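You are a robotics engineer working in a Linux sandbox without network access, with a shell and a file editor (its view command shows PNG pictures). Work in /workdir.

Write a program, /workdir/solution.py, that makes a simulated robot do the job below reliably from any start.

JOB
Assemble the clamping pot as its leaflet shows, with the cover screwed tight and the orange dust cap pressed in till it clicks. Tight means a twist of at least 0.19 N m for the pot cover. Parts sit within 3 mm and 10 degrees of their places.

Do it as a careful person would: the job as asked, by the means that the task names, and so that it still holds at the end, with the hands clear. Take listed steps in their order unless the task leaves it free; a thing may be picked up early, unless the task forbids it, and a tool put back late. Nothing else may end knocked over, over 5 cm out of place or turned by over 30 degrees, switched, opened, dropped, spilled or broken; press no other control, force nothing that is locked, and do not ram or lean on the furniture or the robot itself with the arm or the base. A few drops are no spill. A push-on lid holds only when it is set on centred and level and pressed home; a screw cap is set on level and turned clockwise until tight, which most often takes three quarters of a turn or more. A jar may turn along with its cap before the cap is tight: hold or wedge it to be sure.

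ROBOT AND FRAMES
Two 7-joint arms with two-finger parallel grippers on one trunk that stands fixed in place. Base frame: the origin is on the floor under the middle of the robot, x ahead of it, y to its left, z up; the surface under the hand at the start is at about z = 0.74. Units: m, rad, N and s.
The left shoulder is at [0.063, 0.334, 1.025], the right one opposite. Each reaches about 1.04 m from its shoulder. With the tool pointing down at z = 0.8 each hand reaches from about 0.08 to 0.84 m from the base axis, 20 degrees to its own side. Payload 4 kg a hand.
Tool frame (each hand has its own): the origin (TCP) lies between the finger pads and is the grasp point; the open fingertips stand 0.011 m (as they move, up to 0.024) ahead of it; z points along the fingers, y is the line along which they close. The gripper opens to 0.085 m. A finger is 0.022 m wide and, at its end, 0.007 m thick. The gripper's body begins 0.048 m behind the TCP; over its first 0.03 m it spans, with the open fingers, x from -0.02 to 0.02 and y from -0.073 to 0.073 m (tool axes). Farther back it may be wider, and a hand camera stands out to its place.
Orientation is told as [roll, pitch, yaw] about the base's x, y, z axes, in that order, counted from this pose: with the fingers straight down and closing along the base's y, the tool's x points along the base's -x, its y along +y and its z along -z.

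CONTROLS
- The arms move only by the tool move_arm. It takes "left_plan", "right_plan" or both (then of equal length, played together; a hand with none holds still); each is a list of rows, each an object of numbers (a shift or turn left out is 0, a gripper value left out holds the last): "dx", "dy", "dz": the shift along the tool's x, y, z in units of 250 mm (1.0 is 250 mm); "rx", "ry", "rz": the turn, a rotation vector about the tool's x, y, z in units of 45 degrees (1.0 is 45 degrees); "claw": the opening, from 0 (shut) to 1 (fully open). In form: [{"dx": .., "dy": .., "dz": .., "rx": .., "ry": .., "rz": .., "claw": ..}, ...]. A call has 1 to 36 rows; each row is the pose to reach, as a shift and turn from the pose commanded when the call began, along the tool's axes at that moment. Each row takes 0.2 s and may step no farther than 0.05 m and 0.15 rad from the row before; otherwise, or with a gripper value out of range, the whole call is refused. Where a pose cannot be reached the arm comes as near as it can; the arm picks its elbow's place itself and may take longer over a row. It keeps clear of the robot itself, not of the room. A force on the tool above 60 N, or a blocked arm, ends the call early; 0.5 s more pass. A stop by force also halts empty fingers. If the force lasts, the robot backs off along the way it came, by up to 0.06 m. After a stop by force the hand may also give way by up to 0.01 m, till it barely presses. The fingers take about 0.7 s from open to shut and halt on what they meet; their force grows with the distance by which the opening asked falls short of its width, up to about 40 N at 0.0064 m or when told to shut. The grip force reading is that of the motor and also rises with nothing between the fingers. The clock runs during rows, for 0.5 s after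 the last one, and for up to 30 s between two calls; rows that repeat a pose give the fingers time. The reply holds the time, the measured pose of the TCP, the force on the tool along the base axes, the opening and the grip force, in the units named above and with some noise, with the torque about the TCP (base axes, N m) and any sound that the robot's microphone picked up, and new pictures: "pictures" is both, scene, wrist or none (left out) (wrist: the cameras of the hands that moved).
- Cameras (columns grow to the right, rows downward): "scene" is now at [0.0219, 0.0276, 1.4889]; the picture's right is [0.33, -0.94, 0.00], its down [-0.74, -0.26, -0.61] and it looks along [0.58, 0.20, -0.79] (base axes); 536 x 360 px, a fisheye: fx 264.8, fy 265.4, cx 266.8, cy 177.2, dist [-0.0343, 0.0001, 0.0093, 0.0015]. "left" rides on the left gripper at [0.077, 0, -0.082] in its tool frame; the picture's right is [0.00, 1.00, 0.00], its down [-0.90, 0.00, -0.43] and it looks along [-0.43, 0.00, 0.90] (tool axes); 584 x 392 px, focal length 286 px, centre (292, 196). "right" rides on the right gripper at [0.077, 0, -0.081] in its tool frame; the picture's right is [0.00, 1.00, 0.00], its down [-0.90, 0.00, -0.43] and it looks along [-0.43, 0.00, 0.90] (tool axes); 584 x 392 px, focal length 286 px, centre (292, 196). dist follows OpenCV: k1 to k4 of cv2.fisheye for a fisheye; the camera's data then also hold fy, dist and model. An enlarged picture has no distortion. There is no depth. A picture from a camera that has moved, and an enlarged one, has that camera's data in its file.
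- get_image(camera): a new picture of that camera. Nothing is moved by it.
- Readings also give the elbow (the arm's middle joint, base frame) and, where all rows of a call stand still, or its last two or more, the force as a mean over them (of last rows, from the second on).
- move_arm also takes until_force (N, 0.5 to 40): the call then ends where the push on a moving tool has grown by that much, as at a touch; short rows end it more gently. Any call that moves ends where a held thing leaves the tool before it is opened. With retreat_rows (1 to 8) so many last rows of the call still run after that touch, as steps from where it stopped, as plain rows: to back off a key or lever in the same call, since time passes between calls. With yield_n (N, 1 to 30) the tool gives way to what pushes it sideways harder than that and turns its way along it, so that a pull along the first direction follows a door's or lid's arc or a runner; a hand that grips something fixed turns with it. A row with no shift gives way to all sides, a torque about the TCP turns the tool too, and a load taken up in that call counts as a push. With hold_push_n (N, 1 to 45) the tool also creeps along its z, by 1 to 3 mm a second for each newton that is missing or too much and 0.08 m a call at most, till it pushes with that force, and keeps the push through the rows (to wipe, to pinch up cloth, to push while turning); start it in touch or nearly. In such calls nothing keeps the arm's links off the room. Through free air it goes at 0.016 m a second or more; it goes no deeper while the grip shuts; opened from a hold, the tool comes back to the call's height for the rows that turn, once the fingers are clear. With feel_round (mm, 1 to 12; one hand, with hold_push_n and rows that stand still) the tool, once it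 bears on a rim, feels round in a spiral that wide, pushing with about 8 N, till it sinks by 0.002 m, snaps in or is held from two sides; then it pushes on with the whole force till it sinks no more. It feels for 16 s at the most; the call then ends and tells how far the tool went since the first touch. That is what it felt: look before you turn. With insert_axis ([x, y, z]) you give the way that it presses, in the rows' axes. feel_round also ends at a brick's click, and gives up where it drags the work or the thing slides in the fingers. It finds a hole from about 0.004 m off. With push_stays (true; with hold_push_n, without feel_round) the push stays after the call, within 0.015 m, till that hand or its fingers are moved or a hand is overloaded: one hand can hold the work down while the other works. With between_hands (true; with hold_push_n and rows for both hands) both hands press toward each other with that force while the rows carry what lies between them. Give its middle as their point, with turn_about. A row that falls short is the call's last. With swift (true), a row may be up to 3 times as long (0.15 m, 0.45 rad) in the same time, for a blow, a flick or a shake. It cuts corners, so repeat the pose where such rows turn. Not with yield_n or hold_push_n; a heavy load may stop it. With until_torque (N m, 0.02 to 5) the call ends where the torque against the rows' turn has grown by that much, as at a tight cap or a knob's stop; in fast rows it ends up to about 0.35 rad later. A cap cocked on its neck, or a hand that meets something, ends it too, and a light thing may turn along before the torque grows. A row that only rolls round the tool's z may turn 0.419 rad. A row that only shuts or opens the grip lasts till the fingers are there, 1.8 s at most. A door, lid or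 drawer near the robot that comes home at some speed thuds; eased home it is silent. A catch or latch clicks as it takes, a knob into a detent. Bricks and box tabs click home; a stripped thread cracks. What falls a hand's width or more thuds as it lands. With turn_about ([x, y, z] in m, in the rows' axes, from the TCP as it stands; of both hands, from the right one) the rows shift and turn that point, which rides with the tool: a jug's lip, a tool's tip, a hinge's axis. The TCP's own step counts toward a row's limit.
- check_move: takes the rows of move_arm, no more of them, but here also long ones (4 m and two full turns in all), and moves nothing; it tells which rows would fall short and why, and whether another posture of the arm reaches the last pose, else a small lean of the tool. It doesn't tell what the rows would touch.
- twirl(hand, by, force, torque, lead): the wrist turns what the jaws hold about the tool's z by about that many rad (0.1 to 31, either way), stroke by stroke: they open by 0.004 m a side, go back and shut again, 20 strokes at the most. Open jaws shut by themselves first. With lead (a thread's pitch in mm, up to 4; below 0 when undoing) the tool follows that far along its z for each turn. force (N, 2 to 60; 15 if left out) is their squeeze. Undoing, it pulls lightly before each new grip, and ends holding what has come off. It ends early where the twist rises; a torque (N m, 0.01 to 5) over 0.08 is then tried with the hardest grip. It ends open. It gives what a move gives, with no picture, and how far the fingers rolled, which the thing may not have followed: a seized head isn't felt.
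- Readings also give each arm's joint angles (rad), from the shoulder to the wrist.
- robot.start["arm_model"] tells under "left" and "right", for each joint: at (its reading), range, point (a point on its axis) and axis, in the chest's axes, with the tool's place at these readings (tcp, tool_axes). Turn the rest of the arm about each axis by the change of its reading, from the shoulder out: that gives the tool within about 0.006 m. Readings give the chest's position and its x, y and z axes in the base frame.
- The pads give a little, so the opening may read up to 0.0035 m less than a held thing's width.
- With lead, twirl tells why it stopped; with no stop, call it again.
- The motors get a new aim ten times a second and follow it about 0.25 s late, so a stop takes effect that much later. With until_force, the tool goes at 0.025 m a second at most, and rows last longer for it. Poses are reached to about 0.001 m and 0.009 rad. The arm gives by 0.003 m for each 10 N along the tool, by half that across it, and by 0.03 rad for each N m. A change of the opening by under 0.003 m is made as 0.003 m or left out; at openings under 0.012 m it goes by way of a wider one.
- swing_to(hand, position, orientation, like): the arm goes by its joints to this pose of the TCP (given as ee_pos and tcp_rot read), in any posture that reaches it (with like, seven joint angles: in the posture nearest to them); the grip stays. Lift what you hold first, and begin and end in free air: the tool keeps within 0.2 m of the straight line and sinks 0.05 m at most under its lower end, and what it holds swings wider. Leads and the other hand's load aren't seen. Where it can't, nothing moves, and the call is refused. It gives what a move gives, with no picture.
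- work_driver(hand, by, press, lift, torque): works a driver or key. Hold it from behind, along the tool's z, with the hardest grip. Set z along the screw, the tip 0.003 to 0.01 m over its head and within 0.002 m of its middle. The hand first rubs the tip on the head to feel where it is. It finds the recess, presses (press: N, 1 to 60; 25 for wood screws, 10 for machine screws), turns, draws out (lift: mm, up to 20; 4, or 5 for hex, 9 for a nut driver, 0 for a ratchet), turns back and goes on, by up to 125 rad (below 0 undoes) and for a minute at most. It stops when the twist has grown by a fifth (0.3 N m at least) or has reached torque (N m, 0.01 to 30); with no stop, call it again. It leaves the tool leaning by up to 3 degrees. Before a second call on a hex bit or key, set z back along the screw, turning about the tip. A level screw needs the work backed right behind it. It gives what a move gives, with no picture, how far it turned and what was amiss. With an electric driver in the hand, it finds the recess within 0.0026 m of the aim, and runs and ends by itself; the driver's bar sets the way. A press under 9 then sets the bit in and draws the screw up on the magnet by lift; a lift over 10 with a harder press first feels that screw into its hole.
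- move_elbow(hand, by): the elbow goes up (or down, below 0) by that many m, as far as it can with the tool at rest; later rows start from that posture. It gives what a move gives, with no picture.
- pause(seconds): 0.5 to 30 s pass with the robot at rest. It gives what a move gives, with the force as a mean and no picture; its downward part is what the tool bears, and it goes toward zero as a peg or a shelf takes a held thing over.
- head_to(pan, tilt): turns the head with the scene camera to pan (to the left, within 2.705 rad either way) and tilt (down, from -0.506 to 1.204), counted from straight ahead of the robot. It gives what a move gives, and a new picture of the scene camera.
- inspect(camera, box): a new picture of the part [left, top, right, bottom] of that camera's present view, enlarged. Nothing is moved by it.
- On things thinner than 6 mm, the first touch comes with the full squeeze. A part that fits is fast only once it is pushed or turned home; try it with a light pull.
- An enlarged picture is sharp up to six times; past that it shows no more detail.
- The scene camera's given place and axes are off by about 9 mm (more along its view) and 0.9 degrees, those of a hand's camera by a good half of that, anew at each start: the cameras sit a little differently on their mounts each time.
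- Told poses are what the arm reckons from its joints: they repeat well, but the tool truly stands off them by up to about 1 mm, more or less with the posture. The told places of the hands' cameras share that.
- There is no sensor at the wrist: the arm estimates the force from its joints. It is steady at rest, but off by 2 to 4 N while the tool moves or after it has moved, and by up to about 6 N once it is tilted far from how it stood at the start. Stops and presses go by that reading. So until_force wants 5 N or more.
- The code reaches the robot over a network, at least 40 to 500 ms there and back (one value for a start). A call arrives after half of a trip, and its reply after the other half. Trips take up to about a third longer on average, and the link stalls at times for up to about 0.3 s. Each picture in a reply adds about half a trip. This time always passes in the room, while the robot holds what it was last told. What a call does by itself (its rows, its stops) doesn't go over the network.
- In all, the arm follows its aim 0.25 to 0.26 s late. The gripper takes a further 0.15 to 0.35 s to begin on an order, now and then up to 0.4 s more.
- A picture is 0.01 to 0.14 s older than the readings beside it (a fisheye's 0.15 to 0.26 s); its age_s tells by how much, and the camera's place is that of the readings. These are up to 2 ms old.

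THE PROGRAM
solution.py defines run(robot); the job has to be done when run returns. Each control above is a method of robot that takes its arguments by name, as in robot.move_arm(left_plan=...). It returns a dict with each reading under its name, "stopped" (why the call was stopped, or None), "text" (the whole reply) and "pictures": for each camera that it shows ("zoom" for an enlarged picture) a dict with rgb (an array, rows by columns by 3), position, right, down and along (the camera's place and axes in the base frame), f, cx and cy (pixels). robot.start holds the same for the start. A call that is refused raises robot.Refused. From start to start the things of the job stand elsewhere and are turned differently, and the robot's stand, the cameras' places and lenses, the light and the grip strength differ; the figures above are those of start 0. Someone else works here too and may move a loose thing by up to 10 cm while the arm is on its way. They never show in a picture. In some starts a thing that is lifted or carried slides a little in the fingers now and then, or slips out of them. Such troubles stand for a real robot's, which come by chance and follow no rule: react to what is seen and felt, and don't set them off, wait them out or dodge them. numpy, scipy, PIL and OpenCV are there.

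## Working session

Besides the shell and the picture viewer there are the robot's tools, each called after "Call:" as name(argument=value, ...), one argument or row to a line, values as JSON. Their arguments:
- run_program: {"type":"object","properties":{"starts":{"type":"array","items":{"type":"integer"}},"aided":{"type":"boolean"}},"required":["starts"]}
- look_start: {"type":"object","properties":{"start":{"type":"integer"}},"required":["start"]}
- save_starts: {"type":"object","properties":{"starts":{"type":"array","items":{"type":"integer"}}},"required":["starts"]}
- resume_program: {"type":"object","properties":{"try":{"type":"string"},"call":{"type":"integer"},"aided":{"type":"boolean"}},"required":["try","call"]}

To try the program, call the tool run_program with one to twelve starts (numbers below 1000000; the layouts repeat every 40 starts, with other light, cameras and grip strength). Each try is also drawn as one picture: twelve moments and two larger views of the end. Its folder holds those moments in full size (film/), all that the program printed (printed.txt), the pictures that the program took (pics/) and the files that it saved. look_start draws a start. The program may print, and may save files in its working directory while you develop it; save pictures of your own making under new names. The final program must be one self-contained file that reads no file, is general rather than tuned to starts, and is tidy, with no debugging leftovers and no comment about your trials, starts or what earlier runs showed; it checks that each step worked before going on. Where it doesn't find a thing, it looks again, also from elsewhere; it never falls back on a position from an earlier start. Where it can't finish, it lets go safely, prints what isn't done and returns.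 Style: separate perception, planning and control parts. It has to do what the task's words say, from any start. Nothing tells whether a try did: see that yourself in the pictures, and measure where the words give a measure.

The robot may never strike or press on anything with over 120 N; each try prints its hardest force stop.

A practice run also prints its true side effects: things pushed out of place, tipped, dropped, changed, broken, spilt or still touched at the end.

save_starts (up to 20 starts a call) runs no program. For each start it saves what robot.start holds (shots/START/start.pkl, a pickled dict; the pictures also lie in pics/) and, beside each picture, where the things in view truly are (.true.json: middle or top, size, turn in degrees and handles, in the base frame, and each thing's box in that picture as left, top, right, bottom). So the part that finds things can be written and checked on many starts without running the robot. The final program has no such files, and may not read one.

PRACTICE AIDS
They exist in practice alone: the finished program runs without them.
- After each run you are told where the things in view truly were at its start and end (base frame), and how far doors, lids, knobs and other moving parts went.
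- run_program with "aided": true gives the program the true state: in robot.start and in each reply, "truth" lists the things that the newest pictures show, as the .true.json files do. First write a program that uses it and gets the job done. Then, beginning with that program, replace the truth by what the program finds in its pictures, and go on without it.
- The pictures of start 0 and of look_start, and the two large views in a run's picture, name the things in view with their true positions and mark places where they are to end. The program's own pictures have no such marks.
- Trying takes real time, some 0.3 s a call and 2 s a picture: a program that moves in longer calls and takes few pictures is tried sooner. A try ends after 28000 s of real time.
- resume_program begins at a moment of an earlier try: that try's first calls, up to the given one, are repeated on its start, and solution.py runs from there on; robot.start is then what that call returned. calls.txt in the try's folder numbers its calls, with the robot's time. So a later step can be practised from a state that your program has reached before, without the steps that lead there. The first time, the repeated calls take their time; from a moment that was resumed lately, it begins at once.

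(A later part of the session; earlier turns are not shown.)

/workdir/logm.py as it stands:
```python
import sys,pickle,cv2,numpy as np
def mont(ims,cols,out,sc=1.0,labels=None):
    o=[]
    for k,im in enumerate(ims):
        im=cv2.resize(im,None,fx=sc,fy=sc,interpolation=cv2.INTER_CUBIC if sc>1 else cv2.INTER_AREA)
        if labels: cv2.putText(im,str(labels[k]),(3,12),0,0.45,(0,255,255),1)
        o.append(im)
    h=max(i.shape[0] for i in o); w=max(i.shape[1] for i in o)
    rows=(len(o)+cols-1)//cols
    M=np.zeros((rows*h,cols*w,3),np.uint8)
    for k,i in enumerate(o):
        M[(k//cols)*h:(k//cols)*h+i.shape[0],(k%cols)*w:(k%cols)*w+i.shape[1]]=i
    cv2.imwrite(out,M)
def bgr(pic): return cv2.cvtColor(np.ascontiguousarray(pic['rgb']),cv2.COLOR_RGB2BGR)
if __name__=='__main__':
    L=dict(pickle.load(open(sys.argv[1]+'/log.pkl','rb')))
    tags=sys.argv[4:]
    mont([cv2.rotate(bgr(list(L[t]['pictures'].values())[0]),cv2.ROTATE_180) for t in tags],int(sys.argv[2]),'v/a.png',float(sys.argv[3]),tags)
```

```bash
cd /workdir && cat src/30_planning.py
```

```text
# ======================================================================================
# Planning: reach, clearance, grips and ways
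# ======================================================================================

UPPER_ARM, FOREARM, WRIST_TO_TCP = 0.4208, 0.3143, 0.3095
FULL_OPENING = 0.085
FINGER_HALF_WIDTH = 11 * MM


class Reach:
    """What one arm can do with its elbow up. `barred` lists places to which its wrist didn't get."""

    def __init__(self, shoulder):
        self.shoulder, self.barred = shoulder, []

    def wrist(self, tool):
        """Where the wrist is, counted from the shoulder."""
        return tool.p - WRIST_TO_TCP * tool.axis - self.shoulder

    def azimuth(self, point):
        return bearing(point - self.shoulder)

    def posture(self, tool):
        """Distance from shoulder to wrist, and the three wrist angles, for a pose of the tool."""
        span = self.wrist(tool)
        stretch = float(np.linalg.norm(span))
        droop = np.arccos(np.clip((stretch**2 + FOREARM**2 - UPPER_ARM**2) / (2 * stretch * FOREARM), -1, 1))
        slope = np.arcsin(span[2] / stretch) - droop
        forearm = np.cos(slope) * heading(bearing(span)) + np.sin(slope) * UP
        hinge, level = unit(cross(forearm, tool.axis)), heading(bearing(span) + np.pi / 2)
        swivel = np.arctan2(cross(level, hinge) @ forearm, level @ hinge)
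        roll = np.arctan2(cross(hinge, tool.R[:, 1]) @ tool.axis, -tool.R[:, 1] @ hinge)
        return stretch, swivel, np.arccos(np.clip(forearm @ tool.axis, -1, 1)), roll

    def strain(self, tool, headroom=0.07):
        """How awkward it is to hold a pose and to rise from it; infinite where that can't be done."""
        _, swivel, bend, roll = self.posture(tool)
        wrist = self.wrist(tool)
        stretch, across = np.linalg.norm(wrist + UP * headroom), -bearing(wrist) * np.sign(self.shoulder[1])
        placed_well = np.hypot(*wrist[:2]) > 0.28 and stretch < 0.722 and across < 1.3
        turned_well = 0.35 < bend < 1.85 and abs(roll) < 2.55 and abs(swivel) < 1.9
        if not (placed_well and turned_well) or any(np.linalg.norm(wrist - place) < 0.04 for place in self.barred):
            return np.inf
        return 20 * max(stretch - 0.68, 0) + 4 * max(across - 1.1, 0) + 0.12 * roll**2 + 0.3 * swivel**2


def tip_ahead(width):
    """How far the fingertips stand ahead of the TCP at an opening."""
    return np.sqrt(0.05715**2 - (width / 2 - 0.0055) ** 2) - 0.0326


# Cross sections of a finger (mm): distance from its tip, thickness, half width.
FINGER = [(0, 7.2, 11), (2.5, 7.4, 11), (5, 7.8, 11), (7.5, 10.5, 11), (10, 13.5, 11), (14, 15.5, 11),
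          (20, 16.5, 11), (28, 18, 12), (38, 22, 13), (48, 32, 14), (58, 34, 20)]
# Cross sections of the body, the wrist and the camera (mm, tool axes): half sides, z and middle.
HAND_BODY = [((20, 73), -48, (0, 0)), ((40, 73), -78, (0, 0)), ((42, 48), -120, (0, 0)), ((47, 47), -170, (0, 0)),
             ((50, 50), -230, (0, 0)), ((65, 65), -310, (0, 0)), ((22, 28), -74, (80, 0)), ((26, 28), -112, (86, 0))]


@cache
def hand_points(opening, grip):
    """Points on the hand, in the tool's axes, as it closes from `opening` to `grip`."""
    sections = [rectangle(half, z, at, 7)[0] for half, z, at in HAND_BODY]
    for back, thickness, half_width in FINGER:
        for side in (-1, 1):
            at = 0, side * (opening / MM + thickness) / 2
            sections.append(rectangle((half_width, thickness / 2), tip_ahead(grip) / MM - back, at, 4)[0])
    return np.vstack(sections)


def clearance(solids, tools, points, enough):
    """For each pose of the tool, the room (up to `enough`) round points that ride with it.

    All that lies under a solid counts as solid, so a pose with room can be reached from straight
    above. Room above a solid counts double, as heights are known best and felt for.
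    """
    world = np.array([tool.apply(points) for tool in tools])
    room = np.minimum(2 * (world[..., 2].min(1) - TABLE_TOP), enough)
    lowest, middle = world[..., 2].min(0), world.mean((0, 1))
    spread = np.linalg.norm((world - middle)[..., :2], axis=-1).max(0)
    for solid in solids:
        near = world[:, (lowest < solid.high + enough) & (spread + enough > solid.aside(middle))]
        if near.size:
            aside, above = solid.aside(near), 2 * (near[..., 2] - solid.high)
            apart = np.hypot(np.maximum(aside, 0), np.maximum(above, 0)) + np.minimum(np.maximum(aside, above), 0)
            room = np.minimum(room, apart.min(1))
    return room


class Grip(NamedTuple):
    """A way to hold a part: the poses of the tool that give it, and what speaks against it."""

    cost: float
    opening: float
    tools: list


class Move(NamedTuple):
    """One arm takes a part at `pick` and lets it go at `goal`, with the tool at `place`.

    With no `opening`, the shut fingers push the part there instead.
    `replan` gives the same errand anew for that arm, once the part has been measured better.
    """

    merit: float
    arm: "Arm"
    seen: Sighting
    opening: float
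    pick: Pose
    place: Pose
    goal: Pose
    replan: Callable
    final: bool = False


YAWS = np.arange(36) * np.pi / 18
PITCHES = np.arange(-5, 6) * 0.15
LEAST_ROOM = 0.7 * MM
STEEP_PITCH = np.radians(60)
LOW_SIGHT = np.radians(66)
CLOTH_OPENING = 0.045
# The fingertips' way with a fold of cloth (mm, beyond the ball and up): pinch, sweep out, lift, draw back, lay down.
CLOTH_WAY = [(-8, 0), (-26, 0), (-26, 25), (37, 25), (37, 5)]


def openings(part):
    """Openings before a grip, with their costs."""
    margins = [(0, 10), (1.0, 6), (2.0, 4)] if part.small else [(0, 15), (1.2, 8)]
    return [(cost, part.grip + margin * MM) for cost, margin in margins]


def grips_from_above(seen):
    """Grips across a part whose axis points more or less up, cheapest first."""
    part, pose = seen.part, seen.pose
    upright = Pose(pose.p, turn(arc_between(UP, pose.axis * np.sign(pose.axis[2]))))
    asides = (0, 3, -3, 6, -6, 8, -8, 10, -10) if part.small else (0,)
    priced = []
    for (cost, opening), (tips, shallow), pitch, aside in product(openings(part), part.tips.items(), PITCHES, asides):
        lowest_corner = tips * MM - (FINGER_HALF_WIDTH - aside * MM * np.sign(pitch)) * abs(np.sin(pitch))
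        off_middle = abs((-tips if part is BALL else 4) * np.sin(pitch) - aside)
        deep_enough = part is not BALL or -tips * np.cos(pitch) > 2.4
        if lowest_corner > part.ledge + 0.4 * MM and off_middle < 8.2 and deep_enough:
            priced.append((cost + shallow + 5 * abs(pitch) + 0.2 * off_middle, opening, tips, pitch, aside))
    for cost, opening, tips, pitch, aside in sorted(priced):
        back = Pose([aside * MM, 0, -tip_ahead(part.grip)])
        yield Grip(cost, opening, [upright @ Pose(UP * tips * MM, attitude(yaw, pitch)) @ back for yaw in YAWS])


def grips_of_lying(seen):
    """Grips straight down on a lying spring, cheapest first."""
    yaws = bearing(seen.pose.axis) + np.array([0, np.pi])
    choices = product(openings(SPRING), (-3, -1), (0, 0.2, -0.2, 0.4, -0.4), (0, 5, -5, 10, -10))
    priced = [(cost + 0.6 * (tips + 3) + 5 * abs(pitch) + 0.15 * abs(aside), opening, tips, pitch, aside)
              for (cost, opening), tips, pitch, aside in choices]
    for cost, opening, tips, pitch, aside in sorted(priced):
        back = Pose([aside * MM, 0, -tip_ahead(SPRING.grip)])
        yield Grip(cost, opening, [Pose(seen.pose.p + UP * tips * MM, attitude(yaw, pitch)) @ back for yaw in yaws])


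def grips_to_raise(seen):
    """Slanting grips on one end of a lying spring, from which the hand can stand it on the other."""
    corner = Pose([FINGER_HALF_WIDTH, 0, -tip_ahead(SPRING.grip)])
    yaws = bearing(seen.pose.axis) + np.array([0, np.pi])
    tools = [Pose(seen.pose.p + 5 * MM * heading(yaw) - 4.3 * MM * UP, attitude(yaw, STEEP_PITCH)) for yaw in yaws]
    yield Grip(0.0, SPRING.grip + 10 * MM, [tool @ corner for tool in tools])


def grips_on_head(seen):
    """Slanting grips on a fallen dust cap, with one corner of the fingertips close to its flange."""
    axes, yaw = turn(arc_between(UP, seen.pose.axis)), bearing(seen.pose.axis)
    pads = [Pose([side * (FINGER_HALF_WIDTH - 4.2 * MM), 0, 4.2 * MM - tip_ahead(CAP.grip)]) for side in (-1, 1)]
    for slant, height in [(0.5, 7), (0.75, 7), (1.0, 7), (1.25, 7), (1.55, 7), (1.85, 8.5)]:
        head, leans = seen.pose.apply(UP * height * MM), [attitude(yaw, -slant), attitude(yaw + np.pi, slant)]
        yield Grip(slant, CAP.grip + 15 * MM, [Pose(head, axes @ lean) @ pad for lean, pad in zip(leans, pads)])


# For a fallen part: the grips that stand it up, and those that lay it down elsewhere.
FALLEN_GRIPS = {SPRING: (grips_to_raise, grips_of_lying), CAP: (grips_on_head, grips_on_head)}


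def goal_poses(seen, pick, target):
    """The poses that a part gripped at `pick` may take at a target, turned about the vertical."""
    axis = seen.pose.axis
    if target.tilt > np.pi / 4:
        swung = turn(UP * (bearing(target.axis) - bearing(axis))) @ seen.pose.R
        axes = turn(arc_between(swung[:, 2], target.axis)) @ swung
        return [Pose(target.p, turn(UP * yaw) @ axes) for yaw in ((0, np.pi) if seen.part is SPRING else (0,))]
    if seen.part is SPRING and axis @ pick.axis > 0:
        axis = -axis
    axes = turn(arc_between(axis, target.axis)) @ seen.pose.R
    if seen.part is CAGE:
        return [Pose(target.p, turn(UP * yaw) @ target.R) for yaw in YAWS[::12]]
    return [Pose(target.p, turn(UP * yaw) @ axes) for yaw in YAWS]


def approach_effort(bench, arm, tool):
    """The cost of bringing an arm to a grip; one like a grip that has missed costs more."""
    return 0.25 * angle_between(arm.aim.R, tool.R) + 0.8 * arm.parked + 3 * bench.misses_like(tool)


def plan_transfer(bench, arms, seen, target, grips):
    """The best move that takes a part to a target with one of these grips, or None."""
    solids, part, best = bench.solids(without=seen), seen.part, None

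    def rate(arm, tools, points, enough, effort):
        merits = np.array([-arm.reach.strain(tool) - effort(tool) for tool in tools])
        able = np.flatnonzero(np.isfinite(merits))
        if len(able):
            room = clearance(solids, [tools[k] for k in able], points, enough)
            merits[able] += np.where(room < LEAST_ROOM, -np.inf, (room - enough) / MM)
        return merits

    arms = [arm for arm in arms if max(gap(arm.reach.shoulder, p) for p in (seen.pose.p, target.p)) < 0.92]
    for grip in grips(seen):
        if best and best.merit > -grip.cost - 0.5:
            break
        points = hand_points(grip.opening, part.grip)
        for arm in arms:
            picks = rate(arm, grip.tools, points, 4 * MM, lambda tool: approach_effort(bench, arm, tool))
            for k in np.argsort(-picks)[: 8 if part is CAGE else 1]:
                if not np.isfinite(picks[k]):
                    break
                pick = grip.tools[k]
                goals, hold = goal_poses(seen, pick, target), seen.pose.inverse() @ pick
                parting = hand_points(parting_width(part), part.grip)
                places = rate(arm, [goal @ hold for goal in goals], parting, 3 * MM,
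                              lambda tool: 0.1 * angle_between(pick.R, tool.R))
                merit, goal = picks[k] + places.max() - grip.cost, goals[places.argmax()]
                if np.isfinite(merit) and (best is None or merit > best.merit):
                    replan = partial(plan_transfer, bench, [arm], seen, target, grips)
                    best = Move(merit, arm, seen, grip.opening, pick, goal @ hold, goal, replan)
    return best


def parting_width(part):
    """How far the fingers open to let a part go."""
    return part.grip + (6 if part.small else 10) * MM


def free_spots(bench, arms, seen):
    """Places on the board with room round them and in reach of both arms, best first."""
    x, y = np.meshgrid(np.arange(-0.15, 0.1, 0.02), np.arange(-0.28, 0.29, 0.02))
    spots = bench.base.apply(np.stack([x.ravel(), y.ravel(), 0 * x.ravel()], axis=1))
    slab, *solids = bench.solids(without=seen)
    room = np.min([-slab.aside(spots) + 0.01] + [solid.aside(spots) for solid in solids], axis=0) - seen.part.radius
    far = np.max([np.linalg.norm((spots - arm.reach.shoulder)[:, :2], axis=1) for arm in arms], axis=0)
    carried = np.linalg.norm(spots - seen.pose.p, axis=1)
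    merits, chosen = np.minimum(room, 0.05) - 0.4 * np.maximum(far - 0.67, 0) - 0.02 * carried, []
    for k in np.argsort(-merits):
        if len(chosen) < 6 and room[k] > 0.012 and all(gap(spots[k], spot) > 0.05 for spot in chosen):
            chosen.append(spots[k])
    return chosen


def plan_set_aside(bench, arms, seen, grips, seat=None):
    """A move that stands a part on a free spot, from which one more can take it to a given seat."""
    for spot in free_spots(bench, arms, seen):
        move = plan_transfer(bench, arms, seen, Pose(spot + UP * seen.part.half_height), grips)
        if move and (seat is None or plan_onward(bench, arms, seen, move.goal, seat)):
            return move
    return None


def plan_put_down(bench, arm, held):
    """Where a held part can be put down safely, standing or lying as it is nearest to."""
    pose = held.pose
    axes = pose.R if held.lies else turn(arc_between(pose.axis * np.sign(pose.axis[2]), UP)) @ pose.R
    return Pose(free_spots(bench, [arm], held)[0] + UP * held.part.stance(axes), axes)


def plan_onward(bench, arms, seen, pose, seat):
    """The move to the seat that would follow once a part stands at `pose`."""
    there = Sighting(seen.part, pose)
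    return plan_transfer(bench.with_moved(seen, there), arms, there, seat, grips_from_above)


def plan_raising(bench, arms, seen, seat):
    """A move that stands a fallen part up, or first lays it where and how that can be done."""
    part, (to_raise, to_lay) = seen.part, FALLEN_GRIPS[seen.part]
    if part is CAP or (abs(seen.pose.p[2] - SPRING.radius - BOARD_TOP) < 2 * MM and seen.pose.tilt > 1.5):
        move = plan_set_aside(bench, arms, seen, to_raise, seat)
        if move and move.merit > -6:
            return move
    for spot in free_spots(bench, arms, seen):
        options = []
        for yaw in YAWS[:18:2] if part is SPRING else YAWS[::3]:
            axes = tipped(FALLEN_TILTS[part][0], yaw)
            there = Sighting(part, Pose(spot + UP * part.stance(axes), axes))
            raising = plan_set_aside(bench.with_moved(seen, there), arms, there, to_raise)
            if raising and raising.merit > -5:
                options.append((raising.merit, there.pose))
        for _, pose in sorted(options, key=lambda option: -option[0]):
            move = plan_transfer(bench, arms, seen, pose, to_lay)
            if move:
                return move
    return None


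def lanes_into_the_open(bench, seen):
    """Straight lanes, as rows of points, along which a small part can roll to where it has room."""
    level = bench.support(seen.pose.p, seen.part)
    walls = [solid for solid in bench.solids(without=seen) if solid.high > level + 2 * MM]
    for yaw in bench.base.yaw + YAWS:
        lane = seen.pose.p + np.arange(0, 0.14, 5 * MM)[:, None] * heading(yaw)
        room = np.min([wall.aside(lane) for wall in walls], axis=0) - seen.part.radius
        end = np.argmax(room > 0.016)
        if end and room[:end].min() > -1.5 * MM and bench.support(lane[end], seen.part) == level:
            yield lane[: end + 1]


def plan_push(bench, arms, seen):
    """A move that pushes a small part that is hemmed in out into the open, or None."""
    solids, options, best = bench.solids(without=seen), [], None
    leading_corner = Pose([FINGER_HALF_WIDTH, 0, tip_ahead(0.0)])
    for lane, arm, lean in product(lanes_into_the_open(bench, seen), arms, (0, 0.2, 0.4)):
        yaw = bearing(lane[-1] - lane[0])
        for aside, tips in product(range(-4, 5), (-3, -1, 1)):
            behind = turn(UP * yaw) @ [-seen.part.half_height - (5 + 10 * lean) * MM, aside * MM, tips * MM]
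            hand = Pose(behind, attitude(yaw + np.pi, -lean)) @ leading_corner.inverse()
            first, last = hand.shifted(lane[0]), hand.shifted(lane[-1])
            cost = max(map(arm.reach.strain, (first, last))) + approach_effort(bench, arm, first)
            options.append((cost + 4 * lean + 0.1 * (len(lane) + abs(aside) + tips), arm, hand, lane))
    for cost, arm, hand, lane in sorted(options, key=lambda option: option[0]):
        if np.isinf(cost) or best and best.merit > -cost:
            break
        tools = [hand.shifted(point) for point in lane]
        room = clearance(solids, tools, hand_points(0.0, 0.0), 2.5 * MM).min()
        merit = (room - 2.5 * MM) / MM - cost
        if room > LEAST_ROOM and (best is None or merit > best.merit):
            replan = partial(plan_push, bench, [arm], seen)
            best = Move(merit, arm, seen, 0.0, tools[0], tools[-1], Pose(lane[-1], seen.pose.R), replan)
    return best


def plan_uncovering(bench, arms, point, yaw):
    """An arm and the way of its tool to take a fold of cloth, which is open against `yaw`, off a ball; or None."""
    solids, tips, options = bench.solids(clutter=False), Pose([0, 0, tip_ahead(0.0)]), []
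    for lean, arm, side in product(np.arange(0.3, 0.9, 0.1), arms, (-1, 1)):
        axes = turn(-lean * heading(yaw + np.pi / 2)) @ attitude(yaw + side * np.pi / 2)
        pinch = Pose(point, axes).raised(MM + 0.03 * np.sin(lean)) @ tips.inverse()
        way = [pinch.shifted((beyond * heading(yaw) + up * UP) * MM) for beyond, up in CLOTH_WAY]
        options.append((max(map(arm.reach.strain, way)) + 4 * lean + 0.5 * arm.parked, arm, way))
    for cost, arm, way in sorted(options, key=lambda option: option[0]):
        if np.isfinite(cost) and clearance(solids, way[:1], hand_points(CLOTH_OPENING, 0.0), MM)[0] > LEAST_ROOM:
            return arm, way
    return None


def plan_next_move(bench, arms, seen, seat):
    """The next move on a part's way to its seat; that may be to clear another part off it."""
    riders = bench.riders(seen)
    if not riders:
        if seen.lies:
            move = plan_raising(bench, arms, seen, seat)
        else:
            move = plan_transfer(bench, arms, seen, seat, grips_from_above)
            if move is None or move.merit < -5:
                relay = plan_set_aside(bench, arms, seen, grips_from_above, seat)
                if relay and (move is None or relay.merit > move.merit + 2):
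                    return relay
            move = move and move._replace(final=True)
        if (seen.part is BALL or seen.part.small and seen.lies) and (move is None or move.merit < -9):
            move = plan_push(bench, arms, seen) or move
        if move:
            return move
    for other in riders or bench.neighbours(seen):
        if other.lies:
            move = plan_raising(bench, arms, other, None)
        else:
            move = plan_set_aside(bench, arms, other, grips_from_above)
        if move:
            return move
    return None


def tool_for(goal, tool, held, part):
    """The pose of the tool nearest in attitude to `tool` that brings a held part to its goal."""
    axes = turn(arc_between(tool.R @ held.axis, goal.axis)) @ tool.R
    if part is CAGE:
        axes = turn(UP * wrap(goal.yaw - bearing(axes @ held.R[:, 0]), 2 * np.pi / 3)) @ axes
    return Pose(goal.p - axes @ held.p, axes)


def plan_view(arm, solids, point, distance, yaw, slant, pitch):
    """A pose of the tool from which its camera sees a point, `slant` short of the tool's axis, or None.

    The tool leans where the point is far or near, and keeps farther off where things are in the way.
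    """
    points = hand_points(FULL_OPENING, FULL_OPENING)
    for farther, lean in product((0, 0.03, 0.06), sorted(np.arange(-8, 13) * 0.06, key=abs)):
        axes = turn(-lean * heading(arm.reach.azimuth(point) + np.pi / 2)) @ attitude(yaw, pitch)
        sight = axes @ [-np.sin(slant), 0, np.cos(slant)]
        tool = Pose(point - (distance + farther) * sight - axes @ arm.mount.p, axes)
        if np.isfinite(arm.reach.strain(tool, 0.02)) and clearance(solids, [tool], points, 0.02)[0] > 0.015:
            return tool
    return None


def plan_low_view(arms, solids, point, yaw):
    """An arm and a pose of its tool from which its camera sees a point from low down, looking towards `yaw`."""
    points, options = hand_points(FULL_OPENING, FULL_OPENING), []
    sight = np.sin(LOW_SIGHT) * heading(yaw) - np.cos(LOW_SIGHT) * UP
    for arm, lean, aside, twist in product(arms, np.arange(0.2, 1.1, 0.15), (-0.8, -0.4, 0, 0.4, 0.8), YAWS[::2]):
        axes = turn(-lean * heading(yaw + aside + np.pi / 2)) @ attitude(twist)
        column, row = arm.lens.pixels(sight @ axes @ arm.mount.R) / arm.lens.size
        if 0.17 < column < 0.83 and 0.17 < row < 0.45:
            for distance in (0.22, 0.26, 0.3, 0.35):
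                tool = Pose(point - distance * sight - axes @ arm.mount.p, axes)
                options.append((arm.reach.strain(tool) + 10 * distance + 0.5 * arm.parked, arm, tool))
    for cost, arm, tool in sorted(options, key=lambda option: option[0]):
        if np.isfinite(cost) and clearance(solids, [tool], points, 0.02)[0] > 0.015:
            return arm, tool
    return None


def raised_clear(solids, tool, points, room, least):
    """The pose straight above `tool`, by `least` or more, at which the points have this much room."""
    above = [tool.raised(rise) for rise in np.arange(least, 0.15, 2 * MM)]
    clear = clearance(solids, above, points, room) >= room
    return above[np.argmax(clear)] if clear.any() else above[0]


def between(reach, start, goal, step):
    """Poses from start to goal at most `step` apart, turning the way round that the wrist allows."""
    (lean, yaw), (lean_to, yaw_to) = lean_and_yaw(start.R), lean_and_yaw(goal.R)

    def line(spin):
        swing = abs(spin) + np.linalg.norm(lean_to - lean)
        count = int(np.ceil(max(np.linalg.norm(goal.p - start.p) / step, swing / 0.14, 1)))
        return [
            Pose((1 - k) * start.p + k * goal.p, turn((1 - k) * lean + k * lean_to) @ attitude(yaw + k * spin))
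            for k in np.arange(1, count + 1) / count
        ]

    spin = wrap(yaw_to - yaw)
    roll = np.unwrap([reach.posture(pose)[3] for pose in [start] + line(spin)])[-1]
    return line(spin + wrap(roll) - roll)


def least_heights(solids, tools, points, aside, above):
    """For each pose of the tool, the lowest height at which points that ride with it pass over all solids."""
    world = np.array([tool.apply(points) for tool in tools])
    ground = np.full(world.shape[:2], TABLE_TOP)
    for solid in solids:
        ground = np.maximum(ground, np.where(solid.aside(world) < aside, solid.high, 0))
    return np.array([tool.p[2] for tool in tools]) + (ground + above - world[..., 2]).max(1)


def plan_route(reach, solids, start, goal, points, step, above):
    """Poses along a low way from start to goal, on which the points stay well above all solids.

    The way bends towards the robot where it would else have to climb.
    """
    options = []
    for bend in (0, 0.06, 0.12, 0.18):
        corners = [start, start.shifted([-bend, 0, 0]), goal.shifted([-bend, 0, 0]), goal] if bend else [start, goal]
        way = [start] + [pose for a, b in zip(corners, corners[1:]) for pose in between(reach, a, b, step)]
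        needed = np.maximum(least_heights(solids, way, points, 0.01 + step / 2, above), min(start.p[2], goal.p[2]))
        climb = max(needed.max() - max(start.p[2], goal.p[2]) - 0.04, 0)
        needed[[0, -1]] = np.maximum(needed[[0, -1]], [start.p[2], goal.p[2]])
        rows = np.arange(len(way))
        heights = (needed - 0.7 * step * abs(rows - rows[:, None])).max(1)
        options.append((climb + bend / 10, [pose.at_height(z) for pose, z in zip(way, heights)]))
        if not climb:
            break
    way = min(options, key=lambda option: option[0])[1]
    return between(reach, start, way[0], step / 2) + way + between(reach, way[-1], goal, step / 2)
```

```bash
cd /workdir && python - <<'E'
import sys,glob,json,cv2,numpy as np
sys.path.insert(0,'/workdir')
from logm import mont
ims=[];lab=[]
for n in [95,127,155,183,213,239,266,294,320,345,373,399,426,453,481,509,536,561,587,610,637,667,695]:
    f='runs/075_start300/pics/%03d_zoom.png'%n
    ims.append(cv2.imread(f)); lab.append(str(n))
ims.append(cv2.imread('runs/075_start298/pics/248_zoom.png')); lab.append('298 248')
mont(ims,6,'/workdir/v/a.png',.42,lab)
ims=[];lab=[]
for n in [195,198,210,220,222,233,235,248,252]:
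    f='runs/075_start298/pics/%03d_zoom.png'%n
    ims.append(cv2.imread(f)); lab.append(str(n))
mont(ims,3,'/workdir/v/b.png',.8,lab)
E
```

```text
(no output)
```

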